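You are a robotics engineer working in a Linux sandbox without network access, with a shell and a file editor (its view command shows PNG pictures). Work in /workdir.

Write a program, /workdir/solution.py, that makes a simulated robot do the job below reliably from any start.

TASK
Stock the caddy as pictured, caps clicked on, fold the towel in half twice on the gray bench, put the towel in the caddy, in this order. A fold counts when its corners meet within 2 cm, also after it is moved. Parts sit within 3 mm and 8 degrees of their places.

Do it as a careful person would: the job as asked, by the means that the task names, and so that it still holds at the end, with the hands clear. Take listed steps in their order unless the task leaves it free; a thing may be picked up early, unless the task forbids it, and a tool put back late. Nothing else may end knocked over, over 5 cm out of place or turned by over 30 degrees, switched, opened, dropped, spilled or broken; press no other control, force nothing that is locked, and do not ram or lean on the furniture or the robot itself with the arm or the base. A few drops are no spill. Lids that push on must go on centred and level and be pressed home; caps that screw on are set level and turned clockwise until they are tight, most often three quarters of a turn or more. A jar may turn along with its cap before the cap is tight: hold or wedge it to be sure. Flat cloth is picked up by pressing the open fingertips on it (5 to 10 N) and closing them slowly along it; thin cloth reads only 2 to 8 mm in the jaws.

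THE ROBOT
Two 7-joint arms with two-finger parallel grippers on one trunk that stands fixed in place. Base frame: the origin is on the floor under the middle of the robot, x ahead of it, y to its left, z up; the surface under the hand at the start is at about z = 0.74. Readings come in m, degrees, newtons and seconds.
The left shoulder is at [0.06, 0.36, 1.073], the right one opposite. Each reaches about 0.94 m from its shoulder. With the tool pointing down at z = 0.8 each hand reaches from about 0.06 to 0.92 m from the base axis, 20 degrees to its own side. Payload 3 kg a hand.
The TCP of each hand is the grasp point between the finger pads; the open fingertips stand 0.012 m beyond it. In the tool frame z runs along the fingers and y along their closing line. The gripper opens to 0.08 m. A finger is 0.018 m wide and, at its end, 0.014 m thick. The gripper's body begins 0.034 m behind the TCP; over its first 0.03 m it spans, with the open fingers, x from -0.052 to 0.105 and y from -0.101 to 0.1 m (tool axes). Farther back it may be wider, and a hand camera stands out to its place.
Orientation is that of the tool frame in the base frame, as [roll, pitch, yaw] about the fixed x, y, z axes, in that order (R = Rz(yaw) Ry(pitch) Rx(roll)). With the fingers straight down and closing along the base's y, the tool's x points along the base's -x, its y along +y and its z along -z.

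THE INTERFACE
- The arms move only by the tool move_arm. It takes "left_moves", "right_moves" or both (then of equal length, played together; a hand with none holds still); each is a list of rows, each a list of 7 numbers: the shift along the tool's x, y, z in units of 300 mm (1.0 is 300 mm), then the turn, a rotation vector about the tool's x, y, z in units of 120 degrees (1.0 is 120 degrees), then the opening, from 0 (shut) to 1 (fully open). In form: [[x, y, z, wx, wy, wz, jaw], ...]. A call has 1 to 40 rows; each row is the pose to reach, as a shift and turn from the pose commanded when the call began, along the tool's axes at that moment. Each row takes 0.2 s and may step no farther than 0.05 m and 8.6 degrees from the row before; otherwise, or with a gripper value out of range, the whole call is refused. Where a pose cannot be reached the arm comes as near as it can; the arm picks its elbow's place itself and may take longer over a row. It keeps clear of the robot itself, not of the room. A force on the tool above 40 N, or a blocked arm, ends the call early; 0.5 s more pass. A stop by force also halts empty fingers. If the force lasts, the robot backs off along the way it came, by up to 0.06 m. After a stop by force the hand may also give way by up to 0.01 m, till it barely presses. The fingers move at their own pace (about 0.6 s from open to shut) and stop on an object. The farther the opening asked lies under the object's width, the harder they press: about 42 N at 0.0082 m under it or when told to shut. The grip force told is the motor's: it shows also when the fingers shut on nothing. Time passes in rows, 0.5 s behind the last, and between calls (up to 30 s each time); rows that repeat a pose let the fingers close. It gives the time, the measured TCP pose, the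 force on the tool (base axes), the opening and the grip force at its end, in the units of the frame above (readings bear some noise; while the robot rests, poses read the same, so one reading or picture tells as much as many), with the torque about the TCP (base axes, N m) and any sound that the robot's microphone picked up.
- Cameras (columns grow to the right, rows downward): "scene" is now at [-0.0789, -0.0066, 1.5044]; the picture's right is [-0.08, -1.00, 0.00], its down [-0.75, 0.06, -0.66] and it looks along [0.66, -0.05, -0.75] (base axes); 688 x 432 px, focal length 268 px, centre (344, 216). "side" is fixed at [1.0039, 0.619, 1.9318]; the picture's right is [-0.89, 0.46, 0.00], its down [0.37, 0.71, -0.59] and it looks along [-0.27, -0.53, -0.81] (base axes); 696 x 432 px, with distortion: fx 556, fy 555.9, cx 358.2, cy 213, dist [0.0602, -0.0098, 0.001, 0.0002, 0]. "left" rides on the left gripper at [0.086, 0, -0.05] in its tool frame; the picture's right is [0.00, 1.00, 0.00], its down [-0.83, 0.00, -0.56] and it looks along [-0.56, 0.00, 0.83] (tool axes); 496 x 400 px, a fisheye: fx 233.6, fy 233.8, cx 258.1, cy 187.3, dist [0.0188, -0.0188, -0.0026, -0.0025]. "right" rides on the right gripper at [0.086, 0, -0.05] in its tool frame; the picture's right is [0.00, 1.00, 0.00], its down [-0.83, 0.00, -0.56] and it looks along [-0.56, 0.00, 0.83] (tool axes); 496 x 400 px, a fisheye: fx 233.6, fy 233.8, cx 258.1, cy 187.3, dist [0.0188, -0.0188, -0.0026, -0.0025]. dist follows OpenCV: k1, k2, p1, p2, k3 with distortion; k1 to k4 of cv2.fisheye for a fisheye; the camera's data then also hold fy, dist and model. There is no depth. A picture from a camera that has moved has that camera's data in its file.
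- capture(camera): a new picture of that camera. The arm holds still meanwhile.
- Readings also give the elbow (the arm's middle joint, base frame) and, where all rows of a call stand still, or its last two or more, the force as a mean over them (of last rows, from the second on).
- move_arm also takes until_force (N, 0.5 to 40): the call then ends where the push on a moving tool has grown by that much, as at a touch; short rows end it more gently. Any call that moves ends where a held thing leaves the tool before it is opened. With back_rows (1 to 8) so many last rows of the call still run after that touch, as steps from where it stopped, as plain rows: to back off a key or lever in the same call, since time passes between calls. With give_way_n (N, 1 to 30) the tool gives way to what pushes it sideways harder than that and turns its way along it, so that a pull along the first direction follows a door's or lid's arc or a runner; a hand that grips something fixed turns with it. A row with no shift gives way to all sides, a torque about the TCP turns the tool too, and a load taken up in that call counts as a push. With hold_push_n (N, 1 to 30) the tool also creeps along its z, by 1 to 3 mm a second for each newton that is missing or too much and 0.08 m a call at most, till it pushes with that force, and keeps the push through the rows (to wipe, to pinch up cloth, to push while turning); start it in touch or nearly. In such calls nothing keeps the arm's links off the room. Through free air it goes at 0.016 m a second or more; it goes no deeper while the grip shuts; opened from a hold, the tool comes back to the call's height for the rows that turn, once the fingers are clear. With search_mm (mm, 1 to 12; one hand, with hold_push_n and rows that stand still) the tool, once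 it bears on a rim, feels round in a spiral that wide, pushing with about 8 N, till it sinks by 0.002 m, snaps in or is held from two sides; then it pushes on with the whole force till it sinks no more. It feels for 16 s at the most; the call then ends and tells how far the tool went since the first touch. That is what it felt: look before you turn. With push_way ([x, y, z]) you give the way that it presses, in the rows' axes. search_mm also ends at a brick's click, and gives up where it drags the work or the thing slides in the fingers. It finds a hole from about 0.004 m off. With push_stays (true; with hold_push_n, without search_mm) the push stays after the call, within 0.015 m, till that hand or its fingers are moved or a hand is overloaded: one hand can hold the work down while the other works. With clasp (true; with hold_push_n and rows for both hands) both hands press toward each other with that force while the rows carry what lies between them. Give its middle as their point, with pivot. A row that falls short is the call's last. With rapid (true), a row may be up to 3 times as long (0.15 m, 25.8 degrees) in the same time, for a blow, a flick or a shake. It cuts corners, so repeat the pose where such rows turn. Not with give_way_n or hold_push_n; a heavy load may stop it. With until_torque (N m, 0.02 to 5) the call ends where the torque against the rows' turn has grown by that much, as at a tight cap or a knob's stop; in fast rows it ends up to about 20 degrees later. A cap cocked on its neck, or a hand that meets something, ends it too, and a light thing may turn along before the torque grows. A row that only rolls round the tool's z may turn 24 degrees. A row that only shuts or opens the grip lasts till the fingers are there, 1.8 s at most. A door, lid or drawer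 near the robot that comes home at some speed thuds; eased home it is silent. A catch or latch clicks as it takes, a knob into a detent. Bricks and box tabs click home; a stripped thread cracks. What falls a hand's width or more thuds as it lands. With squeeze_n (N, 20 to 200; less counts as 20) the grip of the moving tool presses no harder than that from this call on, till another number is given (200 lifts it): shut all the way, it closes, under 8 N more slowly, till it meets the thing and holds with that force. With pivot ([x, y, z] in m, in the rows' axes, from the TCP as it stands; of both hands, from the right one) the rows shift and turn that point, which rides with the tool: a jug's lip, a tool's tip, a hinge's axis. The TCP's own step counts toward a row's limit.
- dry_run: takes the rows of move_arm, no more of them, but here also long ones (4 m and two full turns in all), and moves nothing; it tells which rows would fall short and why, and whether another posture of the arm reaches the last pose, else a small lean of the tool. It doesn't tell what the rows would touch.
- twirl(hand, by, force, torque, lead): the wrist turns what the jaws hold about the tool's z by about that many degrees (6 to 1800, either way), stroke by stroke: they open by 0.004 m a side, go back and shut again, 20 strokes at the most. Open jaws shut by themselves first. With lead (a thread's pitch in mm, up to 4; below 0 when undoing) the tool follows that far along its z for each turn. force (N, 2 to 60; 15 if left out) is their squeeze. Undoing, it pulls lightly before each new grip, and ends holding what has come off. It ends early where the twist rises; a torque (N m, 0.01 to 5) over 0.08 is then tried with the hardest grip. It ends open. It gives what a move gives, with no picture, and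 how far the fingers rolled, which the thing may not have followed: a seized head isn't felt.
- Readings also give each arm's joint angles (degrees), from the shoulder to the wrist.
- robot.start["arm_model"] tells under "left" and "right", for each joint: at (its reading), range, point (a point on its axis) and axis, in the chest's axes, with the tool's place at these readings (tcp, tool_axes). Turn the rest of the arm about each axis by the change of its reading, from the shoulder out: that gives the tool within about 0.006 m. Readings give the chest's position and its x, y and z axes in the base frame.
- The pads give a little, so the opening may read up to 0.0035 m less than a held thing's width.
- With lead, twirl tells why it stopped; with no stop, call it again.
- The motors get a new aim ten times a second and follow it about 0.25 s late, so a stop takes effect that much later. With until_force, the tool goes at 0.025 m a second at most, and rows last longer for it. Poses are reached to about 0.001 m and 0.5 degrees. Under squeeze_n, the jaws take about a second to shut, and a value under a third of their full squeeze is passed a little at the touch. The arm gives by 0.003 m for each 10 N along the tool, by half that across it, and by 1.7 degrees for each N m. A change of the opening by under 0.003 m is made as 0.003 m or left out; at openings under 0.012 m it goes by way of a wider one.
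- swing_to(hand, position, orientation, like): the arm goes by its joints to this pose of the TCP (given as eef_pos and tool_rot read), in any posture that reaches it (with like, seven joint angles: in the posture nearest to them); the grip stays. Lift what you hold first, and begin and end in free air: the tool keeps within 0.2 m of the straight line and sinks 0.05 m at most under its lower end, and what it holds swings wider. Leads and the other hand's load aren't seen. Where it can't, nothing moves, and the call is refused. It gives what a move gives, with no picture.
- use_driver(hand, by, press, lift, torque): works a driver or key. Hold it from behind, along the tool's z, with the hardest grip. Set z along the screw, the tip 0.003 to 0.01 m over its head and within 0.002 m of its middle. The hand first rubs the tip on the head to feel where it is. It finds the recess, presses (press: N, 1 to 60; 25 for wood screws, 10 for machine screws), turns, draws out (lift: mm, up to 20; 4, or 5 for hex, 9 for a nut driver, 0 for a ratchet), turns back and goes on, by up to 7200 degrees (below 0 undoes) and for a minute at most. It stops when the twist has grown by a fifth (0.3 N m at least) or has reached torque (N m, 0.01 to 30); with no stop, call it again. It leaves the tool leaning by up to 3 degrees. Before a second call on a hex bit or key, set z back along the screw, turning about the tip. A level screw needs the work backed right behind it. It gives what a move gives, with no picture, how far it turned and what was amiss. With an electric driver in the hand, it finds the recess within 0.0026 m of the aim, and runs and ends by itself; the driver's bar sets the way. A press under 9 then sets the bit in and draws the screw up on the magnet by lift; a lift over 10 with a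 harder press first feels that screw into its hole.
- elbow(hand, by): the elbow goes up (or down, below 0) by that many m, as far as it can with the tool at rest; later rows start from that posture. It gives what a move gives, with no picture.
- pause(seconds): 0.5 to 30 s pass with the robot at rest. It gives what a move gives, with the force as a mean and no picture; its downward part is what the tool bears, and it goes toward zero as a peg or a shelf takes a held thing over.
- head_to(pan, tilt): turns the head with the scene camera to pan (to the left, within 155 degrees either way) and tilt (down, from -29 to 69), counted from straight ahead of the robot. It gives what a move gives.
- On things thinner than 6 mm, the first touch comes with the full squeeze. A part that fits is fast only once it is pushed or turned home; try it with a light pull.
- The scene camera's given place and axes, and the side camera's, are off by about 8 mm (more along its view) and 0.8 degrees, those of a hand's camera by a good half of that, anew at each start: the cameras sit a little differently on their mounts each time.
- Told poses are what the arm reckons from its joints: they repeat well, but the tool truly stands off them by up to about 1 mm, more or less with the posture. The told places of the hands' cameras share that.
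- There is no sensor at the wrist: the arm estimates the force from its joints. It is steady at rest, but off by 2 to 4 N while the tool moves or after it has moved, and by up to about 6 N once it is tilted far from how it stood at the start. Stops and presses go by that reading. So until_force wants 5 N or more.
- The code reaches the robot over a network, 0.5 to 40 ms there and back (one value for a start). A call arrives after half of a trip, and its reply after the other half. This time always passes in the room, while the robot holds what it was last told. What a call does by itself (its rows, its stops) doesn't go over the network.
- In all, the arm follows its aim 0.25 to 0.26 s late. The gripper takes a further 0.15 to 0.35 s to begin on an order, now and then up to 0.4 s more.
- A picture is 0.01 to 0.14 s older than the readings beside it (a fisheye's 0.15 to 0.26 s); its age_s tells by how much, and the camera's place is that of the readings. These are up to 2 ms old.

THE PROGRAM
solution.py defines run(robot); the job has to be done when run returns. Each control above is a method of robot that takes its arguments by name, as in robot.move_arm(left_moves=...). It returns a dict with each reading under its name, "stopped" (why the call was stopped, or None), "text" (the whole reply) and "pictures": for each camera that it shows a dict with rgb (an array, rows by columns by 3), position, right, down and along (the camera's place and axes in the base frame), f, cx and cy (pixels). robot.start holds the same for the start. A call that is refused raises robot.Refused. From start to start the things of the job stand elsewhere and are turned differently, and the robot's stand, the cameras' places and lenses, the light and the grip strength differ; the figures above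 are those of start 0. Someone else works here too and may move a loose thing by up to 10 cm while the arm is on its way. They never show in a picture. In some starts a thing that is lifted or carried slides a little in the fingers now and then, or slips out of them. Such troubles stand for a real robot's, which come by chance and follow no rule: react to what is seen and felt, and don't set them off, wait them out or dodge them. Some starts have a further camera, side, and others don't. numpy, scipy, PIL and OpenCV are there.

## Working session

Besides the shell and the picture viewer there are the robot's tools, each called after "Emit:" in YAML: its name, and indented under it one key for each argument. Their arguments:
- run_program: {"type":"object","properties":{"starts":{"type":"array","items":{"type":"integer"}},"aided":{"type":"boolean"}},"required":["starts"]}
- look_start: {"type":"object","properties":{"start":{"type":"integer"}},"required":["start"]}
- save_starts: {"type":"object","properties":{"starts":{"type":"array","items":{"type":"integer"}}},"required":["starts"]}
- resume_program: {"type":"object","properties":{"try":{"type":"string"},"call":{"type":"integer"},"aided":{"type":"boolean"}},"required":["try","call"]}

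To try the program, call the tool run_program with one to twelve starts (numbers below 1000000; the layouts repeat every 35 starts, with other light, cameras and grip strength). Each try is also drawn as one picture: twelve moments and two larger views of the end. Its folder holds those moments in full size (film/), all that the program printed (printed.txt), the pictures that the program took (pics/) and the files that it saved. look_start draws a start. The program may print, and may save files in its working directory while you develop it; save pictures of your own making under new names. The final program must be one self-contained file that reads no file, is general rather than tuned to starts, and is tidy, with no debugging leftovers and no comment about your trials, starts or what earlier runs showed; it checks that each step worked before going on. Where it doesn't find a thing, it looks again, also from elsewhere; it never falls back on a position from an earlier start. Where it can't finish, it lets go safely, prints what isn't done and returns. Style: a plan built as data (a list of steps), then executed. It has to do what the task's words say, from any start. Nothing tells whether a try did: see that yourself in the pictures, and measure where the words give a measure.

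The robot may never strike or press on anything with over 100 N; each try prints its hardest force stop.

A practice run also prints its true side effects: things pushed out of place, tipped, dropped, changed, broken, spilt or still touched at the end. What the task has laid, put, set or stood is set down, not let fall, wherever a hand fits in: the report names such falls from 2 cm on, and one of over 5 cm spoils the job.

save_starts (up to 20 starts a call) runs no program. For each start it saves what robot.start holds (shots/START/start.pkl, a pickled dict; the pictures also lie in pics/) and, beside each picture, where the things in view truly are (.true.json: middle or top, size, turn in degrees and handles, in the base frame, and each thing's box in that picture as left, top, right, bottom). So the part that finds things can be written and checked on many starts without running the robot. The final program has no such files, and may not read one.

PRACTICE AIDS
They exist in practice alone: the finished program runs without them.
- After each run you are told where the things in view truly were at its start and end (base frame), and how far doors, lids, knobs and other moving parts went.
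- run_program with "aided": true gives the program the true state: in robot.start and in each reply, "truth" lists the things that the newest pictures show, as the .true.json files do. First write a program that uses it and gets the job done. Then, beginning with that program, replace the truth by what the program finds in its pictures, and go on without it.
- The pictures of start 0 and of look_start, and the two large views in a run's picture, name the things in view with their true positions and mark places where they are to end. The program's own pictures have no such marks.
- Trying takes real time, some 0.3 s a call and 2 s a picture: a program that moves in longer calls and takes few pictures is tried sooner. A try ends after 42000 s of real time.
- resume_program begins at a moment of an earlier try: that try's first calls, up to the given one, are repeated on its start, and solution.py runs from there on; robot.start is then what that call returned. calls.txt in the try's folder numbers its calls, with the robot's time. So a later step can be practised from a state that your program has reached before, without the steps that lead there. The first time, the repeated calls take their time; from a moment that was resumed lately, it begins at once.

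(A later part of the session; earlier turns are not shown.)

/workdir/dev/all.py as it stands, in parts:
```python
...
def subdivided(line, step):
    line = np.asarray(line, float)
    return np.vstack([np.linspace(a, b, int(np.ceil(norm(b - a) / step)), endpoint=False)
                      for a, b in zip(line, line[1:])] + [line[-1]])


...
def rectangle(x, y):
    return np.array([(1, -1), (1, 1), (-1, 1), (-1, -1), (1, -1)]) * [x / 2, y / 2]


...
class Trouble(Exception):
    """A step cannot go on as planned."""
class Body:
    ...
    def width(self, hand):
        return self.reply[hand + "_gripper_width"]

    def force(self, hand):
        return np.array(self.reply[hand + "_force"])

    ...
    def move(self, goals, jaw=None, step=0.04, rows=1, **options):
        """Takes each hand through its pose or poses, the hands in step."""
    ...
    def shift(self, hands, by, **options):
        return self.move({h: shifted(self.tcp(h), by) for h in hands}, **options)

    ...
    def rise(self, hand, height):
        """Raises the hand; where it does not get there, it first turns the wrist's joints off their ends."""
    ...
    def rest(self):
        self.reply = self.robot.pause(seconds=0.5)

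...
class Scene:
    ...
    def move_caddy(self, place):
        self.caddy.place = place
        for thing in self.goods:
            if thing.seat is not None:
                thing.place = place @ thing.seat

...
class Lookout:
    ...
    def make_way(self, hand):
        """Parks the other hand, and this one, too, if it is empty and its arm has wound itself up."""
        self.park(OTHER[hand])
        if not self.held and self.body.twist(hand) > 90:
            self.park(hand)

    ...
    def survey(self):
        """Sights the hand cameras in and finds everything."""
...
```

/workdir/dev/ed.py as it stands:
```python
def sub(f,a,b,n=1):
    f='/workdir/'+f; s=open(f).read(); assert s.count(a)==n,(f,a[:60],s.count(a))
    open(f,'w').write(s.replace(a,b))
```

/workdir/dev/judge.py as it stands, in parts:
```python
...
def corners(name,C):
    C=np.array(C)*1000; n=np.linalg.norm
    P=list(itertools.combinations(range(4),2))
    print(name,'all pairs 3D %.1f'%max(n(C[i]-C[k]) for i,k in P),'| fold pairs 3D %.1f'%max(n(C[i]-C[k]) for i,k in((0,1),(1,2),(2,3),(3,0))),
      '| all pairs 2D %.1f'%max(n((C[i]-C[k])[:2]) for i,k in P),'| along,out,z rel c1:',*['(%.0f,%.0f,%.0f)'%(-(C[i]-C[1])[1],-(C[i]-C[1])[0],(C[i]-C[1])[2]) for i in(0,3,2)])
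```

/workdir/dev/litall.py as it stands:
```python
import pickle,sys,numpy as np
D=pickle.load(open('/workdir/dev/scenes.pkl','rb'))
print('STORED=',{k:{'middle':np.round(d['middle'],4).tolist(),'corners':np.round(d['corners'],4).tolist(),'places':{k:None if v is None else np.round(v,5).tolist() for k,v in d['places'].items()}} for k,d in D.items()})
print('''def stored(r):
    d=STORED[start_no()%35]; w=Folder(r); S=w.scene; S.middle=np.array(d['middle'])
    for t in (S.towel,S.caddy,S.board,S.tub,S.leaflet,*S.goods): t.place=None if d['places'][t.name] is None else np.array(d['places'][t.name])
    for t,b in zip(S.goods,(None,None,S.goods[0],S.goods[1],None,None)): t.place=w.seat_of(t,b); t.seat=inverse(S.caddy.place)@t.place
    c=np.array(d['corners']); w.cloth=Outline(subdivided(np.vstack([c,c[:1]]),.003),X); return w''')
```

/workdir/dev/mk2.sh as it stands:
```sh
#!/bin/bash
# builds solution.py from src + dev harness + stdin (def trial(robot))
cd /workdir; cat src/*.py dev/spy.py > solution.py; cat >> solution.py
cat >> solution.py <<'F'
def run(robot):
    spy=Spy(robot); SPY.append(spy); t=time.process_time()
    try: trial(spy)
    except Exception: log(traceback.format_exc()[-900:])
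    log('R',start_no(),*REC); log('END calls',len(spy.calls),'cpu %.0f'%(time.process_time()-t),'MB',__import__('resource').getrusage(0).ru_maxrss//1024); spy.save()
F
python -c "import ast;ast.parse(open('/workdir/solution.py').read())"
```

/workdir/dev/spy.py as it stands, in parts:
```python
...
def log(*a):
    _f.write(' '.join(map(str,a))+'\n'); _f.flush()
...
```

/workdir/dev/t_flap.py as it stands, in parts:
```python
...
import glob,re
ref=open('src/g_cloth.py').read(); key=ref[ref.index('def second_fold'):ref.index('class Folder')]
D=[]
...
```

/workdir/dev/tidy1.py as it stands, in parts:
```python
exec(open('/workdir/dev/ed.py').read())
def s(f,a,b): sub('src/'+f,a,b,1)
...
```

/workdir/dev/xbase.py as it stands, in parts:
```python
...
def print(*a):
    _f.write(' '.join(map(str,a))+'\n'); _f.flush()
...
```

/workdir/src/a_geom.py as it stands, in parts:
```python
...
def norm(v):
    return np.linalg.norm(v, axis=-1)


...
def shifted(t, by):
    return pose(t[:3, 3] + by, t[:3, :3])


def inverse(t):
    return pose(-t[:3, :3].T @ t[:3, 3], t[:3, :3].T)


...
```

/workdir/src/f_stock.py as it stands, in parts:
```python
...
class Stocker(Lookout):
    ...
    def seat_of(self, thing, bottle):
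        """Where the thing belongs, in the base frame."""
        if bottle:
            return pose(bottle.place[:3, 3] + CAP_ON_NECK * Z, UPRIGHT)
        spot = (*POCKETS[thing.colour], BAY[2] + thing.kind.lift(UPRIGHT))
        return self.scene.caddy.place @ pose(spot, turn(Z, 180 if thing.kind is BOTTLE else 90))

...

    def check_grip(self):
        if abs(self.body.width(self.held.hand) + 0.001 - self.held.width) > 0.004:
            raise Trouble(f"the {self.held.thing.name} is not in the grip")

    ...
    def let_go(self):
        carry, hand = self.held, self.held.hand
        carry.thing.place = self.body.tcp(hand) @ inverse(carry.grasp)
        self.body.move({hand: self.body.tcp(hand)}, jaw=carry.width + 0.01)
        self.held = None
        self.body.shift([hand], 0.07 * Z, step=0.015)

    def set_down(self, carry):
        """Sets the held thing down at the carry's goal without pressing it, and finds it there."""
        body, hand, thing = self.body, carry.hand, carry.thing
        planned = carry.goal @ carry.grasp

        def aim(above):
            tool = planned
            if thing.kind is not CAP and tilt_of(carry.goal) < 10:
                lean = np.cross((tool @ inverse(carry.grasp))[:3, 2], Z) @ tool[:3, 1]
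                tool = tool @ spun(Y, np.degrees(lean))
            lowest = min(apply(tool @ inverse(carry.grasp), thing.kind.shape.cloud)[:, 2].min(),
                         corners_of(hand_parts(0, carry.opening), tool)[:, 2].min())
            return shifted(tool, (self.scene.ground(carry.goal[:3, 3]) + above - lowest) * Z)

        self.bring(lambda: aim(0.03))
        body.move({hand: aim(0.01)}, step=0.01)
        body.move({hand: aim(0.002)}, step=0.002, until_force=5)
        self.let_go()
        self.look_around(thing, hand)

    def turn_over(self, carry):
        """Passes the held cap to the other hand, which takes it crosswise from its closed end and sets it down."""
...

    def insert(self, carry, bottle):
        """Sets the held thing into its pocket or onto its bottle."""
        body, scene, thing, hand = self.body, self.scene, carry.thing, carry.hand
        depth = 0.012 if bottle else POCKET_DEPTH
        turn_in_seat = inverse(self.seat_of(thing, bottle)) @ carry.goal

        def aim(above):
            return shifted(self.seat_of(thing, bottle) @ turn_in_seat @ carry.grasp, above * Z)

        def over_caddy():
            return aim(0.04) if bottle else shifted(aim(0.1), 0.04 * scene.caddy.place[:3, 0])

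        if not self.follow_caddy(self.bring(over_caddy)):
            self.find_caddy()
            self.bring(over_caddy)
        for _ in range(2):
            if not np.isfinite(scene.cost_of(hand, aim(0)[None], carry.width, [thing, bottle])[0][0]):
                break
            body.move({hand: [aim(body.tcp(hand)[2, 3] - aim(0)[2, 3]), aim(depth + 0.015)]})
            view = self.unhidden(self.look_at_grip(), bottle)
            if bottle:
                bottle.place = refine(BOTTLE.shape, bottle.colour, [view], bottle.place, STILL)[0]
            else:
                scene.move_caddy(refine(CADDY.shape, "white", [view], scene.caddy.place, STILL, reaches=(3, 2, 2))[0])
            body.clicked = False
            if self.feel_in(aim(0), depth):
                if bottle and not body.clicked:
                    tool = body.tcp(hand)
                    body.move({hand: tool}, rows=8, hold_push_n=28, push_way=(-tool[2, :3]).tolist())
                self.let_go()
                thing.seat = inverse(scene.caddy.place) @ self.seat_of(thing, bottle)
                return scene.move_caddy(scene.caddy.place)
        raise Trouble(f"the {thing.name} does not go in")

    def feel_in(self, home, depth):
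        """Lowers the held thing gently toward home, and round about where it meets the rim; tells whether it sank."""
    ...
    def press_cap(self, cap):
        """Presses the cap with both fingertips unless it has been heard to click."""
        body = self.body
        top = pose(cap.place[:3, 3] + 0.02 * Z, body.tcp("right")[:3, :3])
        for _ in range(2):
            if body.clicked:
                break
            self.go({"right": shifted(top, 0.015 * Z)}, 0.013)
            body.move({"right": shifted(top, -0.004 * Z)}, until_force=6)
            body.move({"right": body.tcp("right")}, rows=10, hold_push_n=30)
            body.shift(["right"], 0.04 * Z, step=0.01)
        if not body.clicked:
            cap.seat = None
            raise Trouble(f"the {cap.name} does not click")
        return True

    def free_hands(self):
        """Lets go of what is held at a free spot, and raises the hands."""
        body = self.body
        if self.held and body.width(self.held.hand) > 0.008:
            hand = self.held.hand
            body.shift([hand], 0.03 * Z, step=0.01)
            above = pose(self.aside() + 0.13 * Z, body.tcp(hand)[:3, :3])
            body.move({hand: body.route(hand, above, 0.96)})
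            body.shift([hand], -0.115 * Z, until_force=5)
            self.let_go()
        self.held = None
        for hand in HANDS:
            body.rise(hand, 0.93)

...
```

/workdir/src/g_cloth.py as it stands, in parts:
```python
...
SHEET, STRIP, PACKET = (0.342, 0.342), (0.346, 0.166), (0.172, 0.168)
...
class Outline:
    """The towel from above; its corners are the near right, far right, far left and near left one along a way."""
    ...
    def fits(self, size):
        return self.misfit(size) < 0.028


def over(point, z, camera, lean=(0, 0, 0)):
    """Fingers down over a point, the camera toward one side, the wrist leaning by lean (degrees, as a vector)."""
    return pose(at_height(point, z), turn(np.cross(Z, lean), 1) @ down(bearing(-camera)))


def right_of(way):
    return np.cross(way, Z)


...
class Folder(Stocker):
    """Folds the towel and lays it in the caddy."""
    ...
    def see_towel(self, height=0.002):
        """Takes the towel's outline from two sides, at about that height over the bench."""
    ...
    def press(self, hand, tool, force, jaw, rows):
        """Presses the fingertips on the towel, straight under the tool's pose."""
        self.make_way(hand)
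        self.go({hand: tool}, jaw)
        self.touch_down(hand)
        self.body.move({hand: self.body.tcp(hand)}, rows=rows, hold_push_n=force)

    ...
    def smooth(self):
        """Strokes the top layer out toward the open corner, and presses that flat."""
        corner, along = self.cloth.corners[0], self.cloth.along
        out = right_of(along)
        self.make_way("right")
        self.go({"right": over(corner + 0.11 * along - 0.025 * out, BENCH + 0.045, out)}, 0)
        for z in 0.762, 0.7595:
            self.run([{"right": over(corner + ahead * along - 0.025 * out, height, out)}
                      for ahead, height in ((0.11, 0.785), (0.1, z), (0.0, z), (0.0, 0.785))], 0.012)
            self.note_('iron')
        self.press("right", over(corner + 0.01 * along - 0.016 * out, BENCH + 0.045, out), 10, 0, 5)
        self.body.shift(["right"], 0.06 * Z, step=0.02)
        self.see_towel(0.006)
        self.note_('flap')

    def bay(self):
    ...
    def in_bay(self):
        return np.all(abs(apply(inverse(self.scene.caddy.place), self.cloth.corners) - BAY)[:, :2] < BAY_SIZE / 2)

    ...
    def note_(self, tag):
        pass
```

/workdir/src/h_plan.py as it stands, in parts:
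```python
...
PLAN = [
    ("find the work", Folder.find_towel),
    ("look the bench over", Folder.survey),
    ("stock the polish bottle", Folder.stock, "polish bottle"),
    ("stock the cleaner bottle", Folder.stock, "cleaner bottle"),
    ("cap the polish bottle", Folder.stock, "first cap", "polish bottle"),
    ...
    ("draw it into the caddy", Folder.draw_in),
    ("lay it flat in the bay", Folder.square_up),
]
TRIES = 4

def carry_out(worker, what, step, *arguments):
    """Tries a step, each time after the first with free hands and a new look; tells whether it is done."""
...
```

```bash
cd /workdir && cat > solution.py <<'P'
def run(robot):
    s = robot.start
    print({k: s[k] for k in s if k in ('stopped', 'time', 'heard', 'right_eef_pos', 'right_gripper_width', 'right_force', 'right_gripper_force')})
    robot.pause(seconds=0.5)
    robot.capture(camera='right')
P
cat src/c_shapes.py
```

```text
# ---------------------------------------------------------------- shapes

def subdivided(line, step):
    line = np.asarray(line, float)
    return np.vstack([np.linspace(a, b, int(np.ceil(norm(b - a) / step)), endpoint=False)
                      for a, b in zip(line, line[1:])] + [line[-1]])


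def circle(diameter, sides=32):
    return np.array([heading(a)[:2] for a in np.linspace(0, 360, sides + 1)]) * diameter / 2


def rectangle(x, y):
    return np.array([(1, -1), (1, 1), (-1, 1), (-1, -1), (1, -1)]) * [x / 2, y / 2]


class Shape:
    """Short pieces of edge, each with the normals of the faces that meet there, and a cloud of surface points."""

    def __init__(self, starts, ends, first, second, outward, cloud):
        self.middles, self.pieces = (starts + ends) / 2, ends - starts
        self.first, self.second, self.outward, self.cloud = first, second, outward, cloud
        self.creases = np.zeros(len(starts), bool)

    def hollowed(self, diameter, z):
        """Adds the mouth of a hollow in the lower end, and makes the sharp edges count within the outline, too."""
        ring = np.insert(circle(diameter, 24), 2, z, 1)
        middles, below = (ring[1:] + ring[:-1]) / 2, np.tile(-Z, (24, 1))
        self.creases = np.r_[np.sum(self.first * self.second, 1) < 0.5, np.ones(24, bool)]
        self.middles, self.pieces = np.vstack([self.middles, middles]), np.vstack([self.pieces, np.diff(ring, axis=0)])
        self.first, self.second = np.vstack([self.first, below]), np.vstack([self.second, below])
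        self.outward = np.vstack([self.outward, middles * (1, 1, 0)])
        return self

    def rim(self, place, eye, creases=True):
        """Middles, pieces and outward directions of the edges that show from the eye."""
        sight = unit(apply(inverse(place), eye) - self.middles)
        first, second = np.sum(self.first * sight, 1), np.sum(self.second * sight, 1)
        on = (first * second < 0) | (self.creases & creases & (np.minimum(first, second) > 0.15))
        out = unit(np.cross(self.pieces[on], sight[on]))
        out *= np.sign(np.sum(out * self.outward[on], 1))[:, None]
        return apply(place, self.middles[on]), self.pieces[on] @ place[:3, :3].T, out @ place[:3, :3].T


def solid(section, profile, step):
    """A closed section, scaled along z by a profile of (scale, z) from the bottom to the top."""
    size = norm(section).max()
    profile = subdivided(np.array([(0, profile[0][1]), *profile, (0, profile[-1][1])]) * [size, 1], step)
    section = subdivided(section, step)[:-1] / size
    grid = np.concatenate(np.broadcast_arrays(profile[:, None, :1] * section, profile[:, None, 1:]), 2)[..., :3]
    beside = np.roll(grid, -1, 1)
    faces = unit(np.cross(beside[1:] - grid[:-1], grid[1:] - beside[:-1]))
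    starts, ends, first, second = (np.vstack([a.reshape(-1, 3), b.reshape(-1, 3)]) for a, b in (
        (beside[1:-1], grid[:-1]), (grid[1:-1], grid[1:]), (faces[:-1], np.roll(faces, 1, 1)), (faces[1:], faces)))
    convex = np.sum(np.cross(first, second) * unit(ends - starts), 1) > 0.01
    points = grid.reshape(-1, 3)
    cloud = points[np.unique(np.round(points / step), axis=0, return_index=True)[1]]
    return Shape(*(a[convex] for a in (starts, ends, first, second, first + second)), cloud)


def plate(loops, z, step, cloud):
    """The edges of a level face; it lies to the left of each loop."""
    lines = [np.insert(subdivided(loop, step), 2, z, 1) for loop in loops]
    starts, ends = np.vstack([line[:-1] for line in lines]), np.vstack([line[1:] for line in lines])
    up = np.tile(Z, (len(starts), 1))
    return Shape(starts, ends, up, -up, np.cross(ends - starts, Z), cloud)


def turned(rot, first, last, step):
    return [turn(Z, yaw) @ rot for yaw in np.arange(first, last, step)]


@dataclasses.dataclass(eq=False)
class Kind:
    """A sort of thing: its shape about its middle, how it can rest, the search's step and the fit that counts."""
    name: str
    shape: Shape
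    rests: list
    step: float
    sure: float

    def lift(self, rot):
        return -(self.shape.cloud @ rot[2]).min()


UPRIGHT = np.eye(3)
BOARD_TOP = BENCH + 0.012
POCKETS = {"yellow": (-0.1225, 0.0885), "green": (-0.1225, 0.03), "red": (-0.1225, -0.03), "blue": (-0.1225, -0.0885)}
POCKET_DEPTH = 0.018
BAY, BAY_SIZE = np.array([0.029, 0.0, -0.006]), np.array([0.236, 0.224])

BOTTLE = Kind("bottle", solid(circle(0.036), [(0.95, -0.0435), (1, -0.0425), (1, 0.0225), (0.5, 0.0325), (0.5, 0.0435)],
                              0.005), [UPRIGHT] + turned(turn(Y, 90), 0, 360, 15), 0.004, 0.33)
BLOCK = Kind("block", solid(rectangle(0.0396, 0.0246), [(1, -0.0298), (1, 0.0298)], 0.004),
             [r for rot in (UPRIGHT, turn(X, 90), turn(Y, 90)) for r in turned(rot, 0, 180, 15)], 0.004, 0.55)
CAP = Kind("cap", solid(circle(0.026, 24), [(1, -0.008), (1, 0.008)], 0.004).hollowed(0.0185, -0.008),
           [UPRIGHT] + turned(turn(Y, 90), 0, 180, 20) + turned(turn(Y, 35), 0, 360, 40), 0.003, 0.55)
BOARD = Kind("board", plate([rectangle(0.24, 0.16)], 0.006, 0.01,
                            solid(rectangle(0.24, 0.16), [(1, -0.006), (1, 0.006)], 0.006).cloud),
             turned(UPRIGHT, -90, 90, 6), 0.01, 0.45)
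TUB = Kind("tub", solid(rectangle(0.218, 0.138), [(0.93, -0.03), (1, 0.03)], 0.01),
           turned(UPRIGHT, -90, 90, 10), 0.012, 0.35)
TOWEL = Kind("towel", plate([rectangle(0.342, 0.342)], 0.001, 0.01,
                            solid(rectangle(0.342, 0.342), [(1, -0.001), (1, 0.001)], 0.03).cloud),
             turned(UPRIGHT, -44, 45, 4), 0.01, 0.25)
LEAFLET = Kind("leaflet", plate([rectangle(0.282, 0.42)], 0, 0.01, np.insert(rectangle(0.282, 0.42), 2, 0, 1)),
               turned(turn(Y, -70), -24, 25, 3), 0.008, 0.5)
CADDY = Kind("caddy", plate([rectangle(0.31, 0.24)] + [
    (circle(0.038) if colour in ("yellow", "green") else rectangle(0.0268, 0.0419))[::-1] + at
    for colour, at in POCKETS.items()], 0.012, 0.004,
    solid(rectangle(0.31, 0.24), [(1, -0.012), (1, 0.012)], 0.01).cloud), turned(UPRIGHT, -30, 31, 4), 0.006, 0.6)


# ---------------------------------------------------------------- fitting shapes to pictures

def refine(shape, colour, views, guess, slack, axes=UPRIGHT, reaches=(5, 3, 2)):
    """The place that lays the shape's outline on the colour's edges, and the share of the outline that fits.

    slack tells how far the guess may be off along (m) and about (degrees) the given axes."""
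    prior = np.kron(np.eye(2), axes.T) / (np.array(slack) * np.repeat([1, np.pi / 180], 3))[:, None]
    place = guess
    for reach in reaches:
        rows, offsets, sures, lengths = [], [], [], []
        for view in views:
            points, pieces, outs = shape.rim(place, view.eye)
            pixels = view.project(points)
            along, across = view.project(points + pieces) - pixels, view.project(points + 0.001 * outs) - pixels
            normals = unit(along[:, ::-1] * [-1, 1] + 1e-9)
            gain = np.sum(normals * across, 1)[:, None]
            normals *= np.sign(gain)
            offset, sure = view.edges(colour, pixels, normals, reach)
            rows.append(np.hstack([outs, np.cross(points - place[:3, 3], outs)]) * abs(gain) / 0.001)
            offsets.append(offset)
            sures.append(sure)
            lengths.append(norm(along) * (lookup(view.map("clear"), pixels + 2 * normals) > 0.9))
        rows, offsets, sures, lengths = map(np.concatenate, (rows, offsets, sures, lengths))
        moved = np.r_[place[:3, 3] - guess[:3, 3], Rotation.from_matrix(place[:3, :3] @ guess[:3, :3].T).as_rotvec()]
        change = np.zeros(6)
        for scale in (0.6 * reach, 0.4 * reach, 0.25 * reach, 0.25 * reach):
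            weighted = rows.T * (lengths * sures / (1 + ((offsets - rows @ change) / scale) ** 2))
            change = np.linalg.solve(weighted @ rows + prior.T @ prior, weighted @ offsets - prior.T @ prior @ moved)
        place = pose(place[:3, 3] + change[:3], Rotation.from_rotvec(change[3:]).as_matrix() @ place[:3, :3])
    fitting = sures * ramp(abs(offsets - rows @ change), 1.5, 0.5)
    return place, fitting @ lengths / (lengths.sum() + 10)


def contrast(shape, colour, views, place, shifts, width):
    """For each shift of the place: how much more of the colour lies just inside the outline than outside.

    With no colour: how much of the shape's edges shows at all."""
    total, count = 0, 1e-9
    for view in views:
        points, pieces, outs = shape.rim(place, view.eye, creases=not colour)
        sparse = slice(None, None, len(points) // 60 + 1)
        points, lengths, outs = points[sparse] + shifts[:, None], norm(pieces[sparse]), outs[sparse] * width
        inner, outer = view.project(points - outs), view.project(points + outs)
        clear = lookup(view.map("clear"), outer) * lengths / lengths.sum()
        step = lookup(view.map(colour or "shade"), inner) - lookup(view.map(colour or "shade"), outer)
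        total = total + np.sum((step if colour else ramp(norm(step), 0.02, 0.16)) * clear, 1)
        count = count + clear.sum(1)
    return total / (count + 0.5)


def hunt(kind, colour, views, near, span, heights=(0,)):
    """The best fit of a thing that rests within the span of a place, at one of these heights over the bench."""
    def best_shift(place, colour, step, span):
        line = np.arange(-span, span + 1e-6, step)
        shifts = np.array(list(itertools.product(line, line, heights)))
        scores = contrast(kind.shape, colour, views, place, shifts, 0.75 * step)
        return scores.max(), shifted(place, shifts[scores.argmax()])

    loose = kind in (BOTTLE, BLOCK, CAP)
    guesses = [best_shift(pose(at_height(near, BENCH + kind.lift(rot)), rot), None if kind is CADDY else colour,
                          kind.step, span) for rot in kind.rests]
    slack = (0.01, 0.01, 0.002, 6, 6, 20) if loose else (0.02, 0.02, 1e-4, 0.05, 0.05, 10)
    reaches = (5, 3, 2, 2) if loose else (9, 5, 3, 2)
    if kind is CAP:
        reaches = (3, 2, 2)
        guesses = [best_shift(pose(at_height(guess[:3, 3], BENCH + CAP.lift(guess[:3, :3])),
                                   guess[:3, :3] @ turn(X, flip)), None, 0.0015, 0.006)
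                   for _, guess in guesses for flip in (0, 180)]
    guesses.sort(key=lambda guess: -guess[0])
    fits = [refine(kind.shape, colour, views, guess, slack, reaches=reaches) for _, guess in guesses[:4]]
    return max(fits, key=lambda fit: fit[1] - 0.05 * (kind is CAP and abs(wrap(tilt_of(fit[0]), 90)) > 12))


def in_fingers(shape, view, guess):
    """The place of a held thing that may have slid between the pads, and how much better than the guess it fits."""
    grip = inverse(view.tool)
    points, pieces, outs = shape.rim(guess, view.eye)
    pairs = np.array([apply(grip, points + side * 0.0006 * outs) for side in (-1, 1)])
    slides = np.mgrid[-0.014:0.0141:0.001, 0:1, -0.008:0.0181:0.001].reshape(3, -1).T
    swings = np.arange(-30, 31, 2.5)
    shade, scores = view.map("shade"), []
    for swing in swings:
        pixels = view.project(apply(view.tool, (pairs @ turn(Y, swing).T)[:, None] + slides[:, None]))
        weights = lookup(view.map("clear"), pixels[1]) * norm(pieces) / norm(pieces).sum()
        found = np.sum(ramp(norm(lookup(shade, pixels[0]) - lookup(shade, pixels[1])), 0.02, 0.12) * weights, 1)
        scores.append(found / (weights.sum(1) + 0.1) - 4 * norm(slides) - abs(swing) / 400)
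    swing, slide = np.unravel_index(np.argmax(scores), np.shape(scores))
    place = view.tool @ pose(slides[slide], turn(Y, swings[swing])) @ grip @ guess
    slack = (0.001, 0.0003, 0.001, 0.5, 1.5, 0.5)
    (place, share), (_, kept) = (refine(shape, None, [view], start, slack, view.tool[:3, :3], (3, 2))
                                 for start in (place, guess))
    return place, share - max(kept, 0.35)


def blobs(colour, views, low, high, size, count=4):
    """Places between two corners where the views agree on a patch of the colour of about that size."""
    grid = np.mgrid[low[0]:high[0]:0.004, low[1]:high[1]:0.004, 0:1].reshape(3, -1).T
    shape = (len(np.arange(low[0], high[0], 0.004)), -1)
    votes = []
    for z in BENCH + np.array([0.01, 0.022] if colour == "black" else [0.015, 0.04, 0.07]):
        clear = np.array([v.sample("clear", grid + z * Z) for v in views])
        seen = np.array([v.sample(colour, grid + z * Z) for v in views]) * clear
        vote = (seen.sum(0) / (clear.sum(0) + 0.7)).reshape(shape) ** 2
        votes.append(ndimage.gaussian_filter(vote, size / 0.016) - ndimage.gaussian_filter(vote, size / 0.006))
    votes = np.max(votes, 0)
    peaks = np.flatnonzero((votes == ndimage.maximum_filter(votes, 9)) & (votes > 0.01))
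    return grid[peaks[np.argsort(-votes.flat[peaks])][:count]]


def hollow_end_down(place, views):
    """The cap's place with its z toward the closed end, and how plainly the views show which end that is."""
    ring = np.insert(circle(2, 16), 2, 0, 1)
    evidence = 0.0
    for view, end in itertools.product(views, (-1, 1)):
        facing = end * place[:3, 2] @ unit(view.eye - place[:3, 3])
        inner = apply(place, np.vstack([ring * r for r in (0.003, 0.0055, 0.0075)]) + end * 0.008 * Z)
        outer = apply(place, ring * 0.0112 + end * 0.008 * Z)
        shown = min(view.sample("clear", outer).min(), 1 - max(view.sample(c, inner).mean() for c in COLOURS) * 4)
        share = np.percentile(view.sample("light", inner), 12) / (np.percentile(view.sample("light", outer), 35) + 0.01)
        evidence += end * ramp(facing, 0.2, 0.5) * max(shown, 0) * np.clip((share - 0.75) / 0.15, -1, 1)
    return (place if evidence >= 0 else place @ spun(X, 180)), abs(evidence)


def label_turn(place, view):
    """By how many degrees an edge of the label is seen off where the place has it; None if none shows plainly."""
    fitted, share = refine(BOTTLE.shape, None, [view], place, (0.002, 0.002, 0.0003, 1, 1, 0.01), reaches=(3, 2))
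    eye = apply(inverse(fitted), view.eye)
    side, turns = np.sign(eye[1]), np.arange(-28, 29)
    ring = np.array([heading(91 * side + by) for by in turns])
    points = apply(fitted, 0.0184 * ring + np.reshape([-16, -13, -10, 4, 7, 10], (-1, 1, 1)) * Z / 1000)
    pale = view.sample("pale", points)
    fall = np.median(-side * ndimage.gaussian_filter1d(pale / (pale.mean() + 1e-6), 2.5, 1, order=1), 0)
    edge = 8 + np.argmax(fall[8:-8])
    if (share < 0.45 or fall[edge] < 0.03 or level(eye) @ ring[edge] < 0.7 or unit(eye)[2] > 0.9
            or view.sample("clear", points[:, edge]).min() < 0.9):
        return None
    return np.average(turns, weights=np.maximum(fall - 0.6 * fall[edge], 0) * (abs(turns - turns[edge]) < 7))


def label_forward(place, colour, views):
    """The bottle's place with its x through the middle of the label, and by how many degrees that may be off."""
    angles = np.arange(-180, 180)
    ring = np.insert(circle(0.036, 360)[:-1], 2, 0, 1) * [-1, -1, 1]
    votes = np.zeros(360)
    for view in views:
        bare, printed = ([apply(place, ring + z * Z) for z in zs] for zs in ((-0.022, 0.02), (-0.01, 0.01)))
        facing = np.sum(unit(view.eye - printed[1]) * (unit(ring) @ place[:3, :3].T), 1)
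        sight = ramp(facing, 0.1, 0.5) * view.sample("clear", bare + printed).min(0) / norm(view.eye - place[:3, 3])
        paler = np.log(view.sample("pale", printed) + 1e-3).mean(0) - np.log(view.sample("pale", bare) + 1e-3).mean(0)
        shown = view.sample(colour, apply(place, ring * 0.85 + 0.0255 * Z))
        half = max(0.14, np.max(paler * (sight * shown > 0)) / 2.5)
        votes += sight * shown * np.clip(2 * (paler / half - 1), -1, 1)
    scores = (abs(wrap(angles[:, None] - angles)) <= 90) @ votes
    likely = angles[scores >= scores.max() - 8]
    middle = bearing(np.mean([heading(a) for a in likely], 0))
    place, doubt = place @ spun(Z, middle), abs(wrap(likely - middle)).max()
    turns = [by for by in (label_turn(place, view) for view in views) if by is not None]
    if turns and doubt < 20:
        return place @ spun(Z, np.mean(turns)), np.ptp(turns)
    return place, max(doubt, 8)
```

Emit:
resume_program:
  try: "097_start1246"
  call: 359

```text
start 1246: the program ran to its end; ended at 581 s after 2 calls; force stops 0; side effects: none; picture: runs/099_start1246/film.png
truly, at the start (base frame, m): polish bottle middle [0.456, 0.285, 0.795], turned -171.0 degrees; cleaner bottle middle [0.526, 0.227, 0.795], turned -155.0 degrees; red buffing block middle [0.635, 0.286, 0.752], turned 112.0 degrees; blue buffing block middle [0.41, 0.26, 0.782], turned 111.0 degrees; black bottle cap middle [0.555, 0.343, 0.76], turned 122.0 degrees; black bottle cap middle [0.38, 0.314, 0.76], turned 120.0 degrees; towel middle [0.517, -0.071, 0.741], its own corners [[0.343, 0.109, 0.741], [0.342, -0.233, 0.741], [0.683, -0.243, 0.741], [0.684, 0.1, 0.741]], 100% lying open; gray bench top [0.697, -0.07, 0.74], turned 90.0 degrees; caddy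 top [0.531, -0.4, 0.746], turned -90.0 degrees; care goods board middle [0.472, 0.258, 0.746], turned -81.0 degrees; caddy middle [0.502, -0.4, 0.752], turned -90.0 degrees; care kit leaflet middle [0.855, -0.105, 0.873], turned -97.0 degrees; towel tub middle [0.767, 0.415, 0.77], turned -107.0 degrees
truly, at the end (base frame, m): polish bottle middle [0.379, -0.312, 0.789], turned -90.0 degrees; cleaner bottle middle [0.379, -0.37, 0.789], turned -90.0 degrees; red buffing block middle [0.378, -0.431, 0.776], turned -90.0 degrees; blue buffing block middle [0.379, -0.489, 0.776], turned 90.0 degrees; black bottle cap middle [0.379, -0.312, 0.83], turned -43.0 degrees; black bottle cap middle [0.379, -0.37, 0.83], turned 38.0 degrees; towel middle [0.517, -0.071, 0.741], its own corners [[0.344, 0.108, 0.741], [0.342, -0.234, 0.741], [0.683, -0.243, 0.741], [0.682, 0.101, 0.741]], 100% lying open; gray bench top [0.697, -0.07, 0.74], turned 90.0 degrees; caddy top [0.531, -0.4, 0.746], turned -90.0 degrees; caddy middle [0.502, -0.4, 0.752], turned -90.0 degrees; folded crew t-shirt middle [0.538, -0.854, 0.749], turned -91.0 degrees; care goods board middle [0.472, 0.258, 0.746], turned -81.0 degrees; folded crew t-shirt middle [0.531, -0.857, 0.769], turned -89.0 degrees
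{'stopped': 'stopped in row 5 (right hand): the held thing left the tool; the commanded pose is now the measured one', 'time': 580.1, 'right_eef_pos': [0.3769, -0.4883, 0.8222], 'right_force': [-0.2, 1.0, 1.0], 'right_gripper_width': 0.0, 'right_gripper_force': 21.1}
```

```bash
cd /workdir && cat dev/ed.py && python - <<'P'
exec(open('dev/ed.py').read())
sub('src/f_stock.py','''    def insert(self, carry, bottle):
        """Sets the held thing into its pocket or onto its bottle."""
        body, scene, thing, hand = self.body, self.scene, carry.thing, carry.hand
''','''    def insert(self, carry, bottle):
        """Seats the held thing; one that slips out right over its seat is taken to be in it till that is checked."""
        body, scene, thing = self.body, self.scene, carry.thing
        body.clicked = False
        try:
            self.lower_to_seat(carry, bottle)
        except Trouble:
            off = body.tcp(carry.hand) @ inverse(carry.grasp) - self.seat_of(thing, bottle)
            if self.is_holding() or norm(off[:2, 3]) > 0.025:
                raise
        self.let_go()
        thing.seat = inverse(scene.caddy.place) @ self.seat_of(thing, bottle)
        scene.move_caddy(scene.caddy.place)

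    def lower_to_seat(self, carry, bottle):
        """Brings the held thing into its pocket or onto its bottle."""
        body, scene, thing, hand = self.body, self.scene, carry.thing, carry.hand
''',1)
sub('src/f_stock.py','''            body.clicked = False
            if self.feel_in(aim(0), depth):
''','''            if self.feel_in(aim(0), depth):
''',1)
sub('src/f_stock.py','''                self.let_go()
                thing.seat = inverse(scene.caddy.place) @ self.seat_of(thing, bottle)
                return scene.move_caddy(scene.caddy.place)
''','''                return
''',1)
sub('src/f_stock.py','''    def check_grip(self):
''','''    def is_holding(self):
        return self.held is not None and self.body.width(self.held.hand) > 0.008

    def check_grip(self):
''',1)
sub('src/f_stock.py','''        if self.held and body.width(self.held.hand) > 0.008:
''','''        if self.is_holding():
''',1)
sub('src/f_stock.py','''            body.move({"right": shifted(top, -0.004 * Z)}, until_force=6)
            body.move({"right": body.tcp("right")}, rows=10, hold_push_n=30)
''','''            if body.move({"right": shifted(top, -0.004 * Z)}, until_force=6):
                body.move({"right": body.tcp("right")}, rows=10, hold_push_n=30)
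''',1)
sub('src/f_stock.py','''"""Presses the cap with both fingertips unless it has been heard to click."""''','''"""Feels for the cap and presses it with both fingertips, unless it has been heard to click."""''',1)
sub('src/h_plan.py','TRIES = 4','TRIES = 6',1)
P
grep -h "^R " runs/08[0-7]*/log.txt runs/09[0-6]*/log.txt 2>/dev/null | grep iron | tail -12 | cut -c1-700; cat dev/cloth.sh; ls runs | sed 's/_start.*//' | sort | uniq -c | tail -30 | tr '\n' ' '
```

```text
def sub(f,a,b,n=1):
    f='/workdir/'+f; s=open(f).read(); assert s.count(a)==n,(f,a[:60],s.count(a))
    open(f,'w').write(s.replace(a,b))
R 1202 strip[-30.0, 100.0]@-5 f1[-9,-0 -11,5] pinch[b4,-0 w3.0,3.6] creep-4 mid[b-3,0 w3.0,3.6] held[b-3,0 w3.0,3.6] open[b-3,0 10,11 -14,11 -11,6 z22,3 M31] swept[b-3,0 -4,11 -14,11 -11,6 z15,3 M19] slid[-4,11 -15,11 -11,5 z15,2 M19] iron[-5,12 -15,11 -11,5 z14,2 M19] iron[-11,11 -15,11 -10,6 z10,2 M19] flap[-11,11 -15,11 -11,5 z11,2 M19] grip w3.6 in w3.3 rel[-3,4 -7,3 -6,-3 z18,20 M22] END[-5,5 -13,6 -10,-1 z12,3 M15]
R 1203 strip[-20.0, 100.0]@-5 f1[-9,-1 -9,-0] pinch[b3,2 w3.6,3.1] creep-3 mid[b-3,2 w3.4,3.1] held[b-3,2 w3.4,3.1] open[b-3,2 20,5 -2,-13 -9,1 z22,21 M36] swept[b-3,2 6,4 -10,-10 -9,1 z17,4 M25] slid[2,3 -10,-10 -8,0 z16,4 M22] iron[1,4 -10,-10 -8,0 z14,4 M20] iron[-8,1 -9,-11 -8,0 z12,4 M15] flap[-8,2 -10,-10 -8,1 z12,4 M15] grip w3.4 in w3.4 rel[4,-1 -1,-11 -1,-2 z3,1 M11] END[6,-4 1,-14 -3,-2 z12,3 M14]
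R 1208 strip[0.0, 80.0]@5 f1[-9,-2 -10,1] pinch[b5,3 w10.9,5.1] creep-5 mid[b-3,3 w9.9,3.8] held[b-3,3 w9.6,3.8] open[b-3,3 7,7 -10,3 -10,2 z21,4 M26] swept[b-3,3 1,7 -10,3 -10,2 z16,4 M19] slid[2,7 -10,3 -10,2 z16,4 M19] iron[1,8 -10,3 -10,2 z14,4 M17] iron[-2,8 -10,4 -10,2 z11,4 M14] flap[-2,8 -11,3 -11,1 z10,4 M14] grip w3.2 in w3.2 rel[9,4 3,-3 -2,-1 z2,5 M14] END[12,1 3,-5 -4,-1 z10,4 M18]
R 1211 strip[-40.0, 20.0]@10 f1[-9,0 -11,3] pinch[b5,3 w8.3,4.0] creep-6 mid[b-5,2 w3.0,3.6] held[b-5,2 w3.0,3.6] open[b-5,2 3,6 -6,4 -11,3 z23,22 M26] swept[b-6,3 -5,5 -16,4 -11,2 z15,3 M17] slid[-6,6 -16,5 -11,4 z15,3 M17] iron[-7,6 -16,5 -11,4 z14,3 M17] iron[-11,6 -17,4 -11,3 z10,3 M18] flap[-10,7 -17,5 -10,4 z11,3 M18] grip w3.0 in w3.0 rel[-0,4 -8,-2 -7,-3 z7,13 M16] END[2,3 -11,0 -7,-3 z12,3 M16]
R 1214 strip[-10.0, 120.0]@0 f1[-8,3 -11,5] pinch[b4,3 w11.2,3.7] creep-2 mid[b-3,3 w11.2,3.7] held[b-3,3 w11.2,3.7] open[b-3,3 7,9 -9,8 -10,5 z18,4 M24] swept[b-3,3 4,9 -9,8 -10,5 z16,4 M20] slid[3,9 -9,8 -9,5 z14,4 M18] iron[2,9 -9,8 -9,5 z13,4 M16] iron[-2,10 -10,7 -10,4 z11,4 M15] flap[-1,9 -10,7 -10,5 z10,4 M14] grip w3.1 in w3.1 rel[4,9 -4,1 -5,-3 z6,12 M15] END[7,8 -7,3 -7,-1 z11,4 M19]
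R 1215 strip[-60.0, 100.0]@15 f1[-9,2 -10,4] pinch[b3,3 w4.8,3.6] creep-5 mid[b-5,4 w4.8,3.6] held[b-4,4 w4.8,3.6] open[b-4,3 3,4 -3,-7 -11,4 z21,22 M25] swept[b-4,3 -3,4 -15,-4 -11,4 z15,7 M17] slid[-2,4 -15,-5 -9,4 z15,7 M17] iron[-3,4 -15,-5 -9,4 z14,6 M17] iron[-6,1 -12,-9 -10,0 z14,5 M16] flap[-5,3 -15,-5 -10,4 z14,6 M17] slid[-4,4 -15,-3 -10,4 z14,5 M16] grip w2.8 in w2.8 rel[-2,2 -8,-8 -6,-1 z10,11 M16] END[0,0 -11,-9 -9,-1 z14,5 M17]
R 1216 strip[-20.0, 120.0]@-5 f1[-11,-1 -10,4] pinch[b4,3 w4.3,3.7] creep-4 mid[b-3,2 w3.9,3.6] held[b-3,2 w3.9,3.6] open[b-3,2 17,12 -11,-0 -10,4 z20,3 M35] swept[b-3,2 8,11 -11,-0 -10,4 z14,3 M25] slid[5,10 -11,-0 -11,4 z14,3 M22] iron[2,10 -11,-0 -11,4 z12,3 M18] iron[-9,4 -10,-4 -11,-0 z13,3 M16] flap[-6,8 -11,0 -11,3 z12,3 M16] slid[-6,8 -11,-0 -10,3 z12,3 M16] grip w3.7 in w2.7 rel[2,-5 -2,-10 -2,-4 z7,5 M12] END[4,-5 -1,-12 -2,-4 z13,3 M14]
R 1217 strip[-20.0, 120.0]@-5 f1[-10,-0 -11,3] pinch[b6,3 w9.2,4.3] creep-6 mid[b-6,2 w8.8,3.7] held[b-6,2 w8.8,3.7] open[b-6,2 8,1 -14,-2 -10,3 z23,5 M29] swept[b-6,2 -5,0 -14,-2 -10,3 z15,5 M16] slid[-6,0 -15,-3 -11,3 z15,5 M16] iron[-7,0 -15,-3 -11,3 z14,5 M16] iron[-8,0 -15,-3 -11,3 z12,5 M16] flap[-8,1 -15,-1 -11,3 z12,5 M16] grip w3.5 in w3.5 rel[1,0 -1,-5 -1,-3 z7,9 M10] END[4,-2 -3,-6 -3,-2 z12,5 M13]
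R 1218 strip[-10.0, 60.0]@5 f1[-8,3 -11,6] pinch[b3,3 w6.1,7.1] creep4 mid[b-1,6 w4.6,4.0] held[b4,7 w4.6,4.0] open[b4,7 24,9 -3,3 -3,11 z21,13 M34] swept[b4,7 10,10 -6,5 -3,11 z15,8 M21] slid[9,11 -6,6 -4,10 z16,8 M21] iron[1,10 -7,6 -4,10 z14,5 M17] iron[-2,9 -9,8 -4,10 z12,4 M15] flap[-1,10 -9,9 -4,9 z12,5 M16] grip w2.7 in w2.7 rel[5,7 -7,1 1,5 z11,13 M15] END[5,4 -9,-1 -3,4 z13,7 M16]
R 1219 strip[-60.0, 20.0]@20 f1[-9,3 -10,5] pinch[b2,2 w6.3,8.4] creep-6 mid[b-6,3 w4.6,7.8] held[b-6,3 w4.6,7.8] open[b-6,3 18,8 -4,15 -9,5 z23,17 M35] swept[b-6,4 2,8 -3,14 -9,5 z16,18 M23] slid[1,8 -4,13 -9,5 z16,18 M22] iron[-0,8 -7,15 -9,5 z14,14 M21] iron[-2,9 -8,15 -9,5 z12,11 M20] flap[-1,10 -7,15 -9,5 z12,11 M20] grip w3.6 in w3.6 rel[4,4 -2,6 -4,-3 z7,12 M14] END[6,2 -4,6 -7,-2 z14,10 M19]
R 1220 strip[-70.0, 0.0]@15 f1[-8,3 -7,4] pinch[b1,2 w6.1,4.6] creep-8 mid[b-7,3 w4.9,3.8] held[b-7,3 w4.9,3.8] open[b-7,3 18,7 -2,5 -7,4 z23,24 M33] swept[b-7,3 1,7 -13,6 -7,4 z16,3 M19] slid[1,6 -13,5 -8,4 z17,3 M20] iron[-1,6 -13,5 -8,4 z15,3 M18] iron[-2,6 -13,5 -8,4 z13,3 M15] flap[-2,6 -13,5 -8,5 z13,3 M15] grip w3.5 in w3.5 rel[1,-5 -6,-10 -3,-2 z2,5 M13] END[7,-8 -6,-11 -5,-1 z15,3 M20]
R 1233 strip[-20.0, 20.0]@20 f1[-9,3 -9,4] pinch[b4,5 w6.5,7.1] creep-4 mid[b-2,6 w4.8,3.1] held[b-2,5 w4.8,3.1] open[b-2,5 12,6 -7,6 -9,5 z22,20 M30] slid[-5,5 -16,5 -10,4 z17,12 M21] iron[-6,5 -16,5 -10,4 z15,12 M21] iron[-11,3 -16,2 -10,3 z14,11 M20] flap[-10,5 -16,5 -9,5 z14,11 M20] grip w3.1 in w3.1 rel[-2,-4 -6,-6 -7,-2 z11,14 M17] END[-1,-2 -11,-1 -7,-1 z16,11 M16]
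#!/bin/bash
for d in $(ls -d /workdir/runs/$1* | sort -t t -k3 -n); do grep -h "TROUBLE\|Error\|limit at" $d/log.txt | cut -c1-140; grep -h "^R " $d/log.txt | sed 's/\.0//g; s/, /,/g'; done
      1 070       1 071       1 072       1 073      12 074      12 075       8 076       2 077      12 078       1 079       1 080       1 081       1 082       8 083       1 084      12 085      12 086       1 087      12 088       8 089       1 090       1 091       1 092       1 093       1 094       1 095       1 096      12 097       1 098       1 099 
```

```bash
cd /workdir && python - <<'P'
exec(open('dev/ed.py').read())
sub('src/g_cloth.py','''        corner, along = self.cloth.corners[0], self.cloth.along
        out = right_of(along)
        self.make_way("right")
        self.go({"right": over(corner + 0.11 * along - 0.025 * out, BENCH + 0.045, out)}, 0)
        for z in 0.762, 0.7595:
            self.run([{"right": over(corner + ahead * along - 0.025 * out, height, out)}
                      for ahead, height in ((0.11, 0.785), (0.1, z), (0.0, z), (0.0, 0.785))], 0.012)
            self.note_('iron')
        self.press("right", over(corner + 0.01 * along - 0.016 * out, BENCH + 0.045, out), 10, 0, 5)
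        self.body.shift(["right"], 0.06 * Z, step=0.02)
        self.see_towel(0.006)
        self.note_('flap')
''','''        corner, along, in_bay = self.cloth.corners[0], self.cloth.along, self.in_bay()
        out, floor = right_of(along), self.bay()[0][2] if in_bay else BENCH

        def spot(ahead, inward, height):
            return over(corner + ahead * along - inward * out, floor + height, -out if in_bay else out)

        self.make_way("right")
        self.go({"right": spot(0.11, 0.025, 0.045)}, 0)
        for low in 0.022, 0.0195:
            self.run([{"right": spot(ahead, 0.025, height)}
                      for ahead, height in ((0.11, 0.045), (0.1, low), (0.0, low), (0.0, 0.045))], 0.012)
            self.note_('iron')
        self.press("right", spot(0.01, 0.016, 0.045), 10, 0, 5)
        self.body.shift(["right"], 0.06 * Z, step=0.02)
        self.see_towel(floor - BENCH + 0.006)
        self.note_('flap')
        if not self.cloth.fits(PACKET) or self.in_bay() != in_bay:
            raise Trouble("the towel has not stayed as it lay")
''',1)
sub('src/h_plan.py','''    ("lay it flat in the bay", Folder.square_up),
''','''    ("lay it square in the bay", Folder.square_up),
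    ("stroke it flat again", Folder.smooth),
''',1)
P
(python dev/litall.py; cat <<'E'
def trial(r):
    w=stored(r); S=w.scene
    for h in HANDS: w.body.rise(h,.93)
    w.cloth=None; w.survey()
    bay=w.bay()[0]; c=bay+np.insert(rectangle(.17,.17),2,0,1)
    w.cloth=Outline(subdivided(c,.003),-Y); w.see_towel(.012); w.note_('END')
    carry_out(w,*PLAN[-1])
E
) | dev/mk2.sh
```

```text
(no output)
```

Emit:
resume_program:
  try: "097_start1268"
  call: 450
  aided: true

```text
start 1268: the program ran to its end; ended at 928 s after 57 calls; force stops 0; side effects: none; picture: runs/100_start1268/film.png
truly, at the start (base frame, m): polish bottle middle [0.58, 0.21, 0.758], turned 78.0 degrees; cleaner bottle middle [0.448, 0.198, 0.795], turned 134.0 degrees; red buffing block middle [0.399, 0.143, 0.782], turned -96.0 degrees; blue buffing block middle [0.599, 0.134, 0.76], turned 23.0 degrees; black bottle cap middle [0.308, 0.129, 0.76], turned 24.0 degrees; black bottle cap middle [0.353, 0.242, 0.748], turned -16.0 degrees; towel middle [0.467, -0.171, 0.741], its own corners [[0.293, 0.009, 0.741], [0.292, -0.333, 0.741], [0.633, -0.343, 0.741], [0.634, 0.0, 0.741]], 100% lying open; gray bench top [0.647, -0.17, 0.74], turned 90.0 degrees; caddy top [0.481, -0.5, 0.746], turned -90.0 degrees; care kit leaflet middle [0.81, -0.102, 0.873], turned -72.0 degrees; caddy middle [0.452, -0.5, 0.752], turned -90.0 degrees; towel tub middle [0.723, 0.292, 0.77], turned -99.0 degrees; care goods board middle [0.418, 0.155, 0.746], turned -82.0 degrees
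truly, at the end (base frame, m): polish bottle middle [0.329, -0.413, 0.789], turned -88.0 degrees; cleaner bottle middle [0.329, -0.471, 0.789], turned -90.0 degrees; red buffing block middle [0.329, -0.53, 0.776], turned -90.0 degrees; blue buffing block middle [0.329, -0.589, 0.776], turned -90.0 degrees; black bottle cap middle [0.329, -0.413, 0.83], turned -108.0 degrees; black bottle cap middle [0.329, -0.471, 0.83], turned -137.0 degrees; towel middle [0.479, -0.503, 0.751], its own corners [[0.393, -0.431, 0.759], [0.398, -0.426, 0.747], [0.4, -0.42, 0.748], [0.4, -0.418, 0.751]], 27% lying open; gray bench top [0.647, -0.17, 0.74], turned 90.0 degrees; caddy top [0.481, -0.5, 0.746], turned -90.0 degrees; caddy middle [0.452, -0.5, 0.752], turned -90.0 degrees
```

```bash
cd /workdir; cut -c1-260 runs/100*/log.txt | grep -v SURVEY
```

```text
#40 t894   towel [167.8, 184.6, 157.4, 169.3] misfit 17 dir -91 1,-3
  #45 t913 move_arm stopped in row 16 (right hand): TOUCH; 
#53 t928   towel [168.0, 183.6, 157.7, 169.6] misfit 16 dir -91 -0,-3
R 1268 END[7,5 -9,-1 -6,-1 z15,3 M21] iron[7,5 -9,-1 -6,-1 z14,3 M20] iron[5,5 -8,-2 -6,-1 z12,3 M17] flap[5,5 -8,-2 -6,-2 z12,4 M17]
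END calls 54 cpu 7 MB 319
```

```bash
cd /workdir && cat > dev/bay.sh <<'S'
#!/bin/bash
(python dev/litall.py; cat <<'E'
def begin(r):
    w=stored(r); S=w.scene
    for h in HANDS: w.body.rise(h,.93)
    w.cloth=None; w.survey()
    bay=w.bay()[0]; c=bay+np.insert(rectangle(.17,.17),2,0,1)
    w.cloth=Outline(subdivided(c,.003),-Y); w.see_towel(.012); w.note_('END'); return w
E
cat) | dev/mk2.sh
S
chmod +x dev/bay.sh; dev/bay.sh <<'E'
def trial(r):
    w=begin(r); corner,along=w.cloth.corners[0],w.cloth.along; out=right_of(along); floor=w.bay()[0][2]
    spot=lambda a,i,h:over(corner+a*along-i*out,floor+h,-out)
    def pic(n):
        w.go({'right':over(corner+.03*along-.03*out,floor+.06,-along)},OPEN); w.body.rest()
        p=r.capture(camera='right')['pictures']['right']; cv2.imwrite('c%d.png'%n,cv2.resize(np.asarray(p['rgb'])[60:300,110:410,::-1],None,fx=2,fy=2,interpolation=cv2.INTER_CUBIC))
    pic(0)
    w.go({'right':spot(.11,.025,.045)},0)
    for low in .0195,.018,.0165:
        w.run([{'right':spot(a,.025,h)} for a,h in((.11,.045),(.1,low),(.05,low))],.012); log(low,w.body.force('right'))
        w.run([{'right':spot(a,.025,h)} for a,h in((0,low),(0,.045))],.012); w.note_('iron')
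    pic(1)
E
```

```text
(no output)
```

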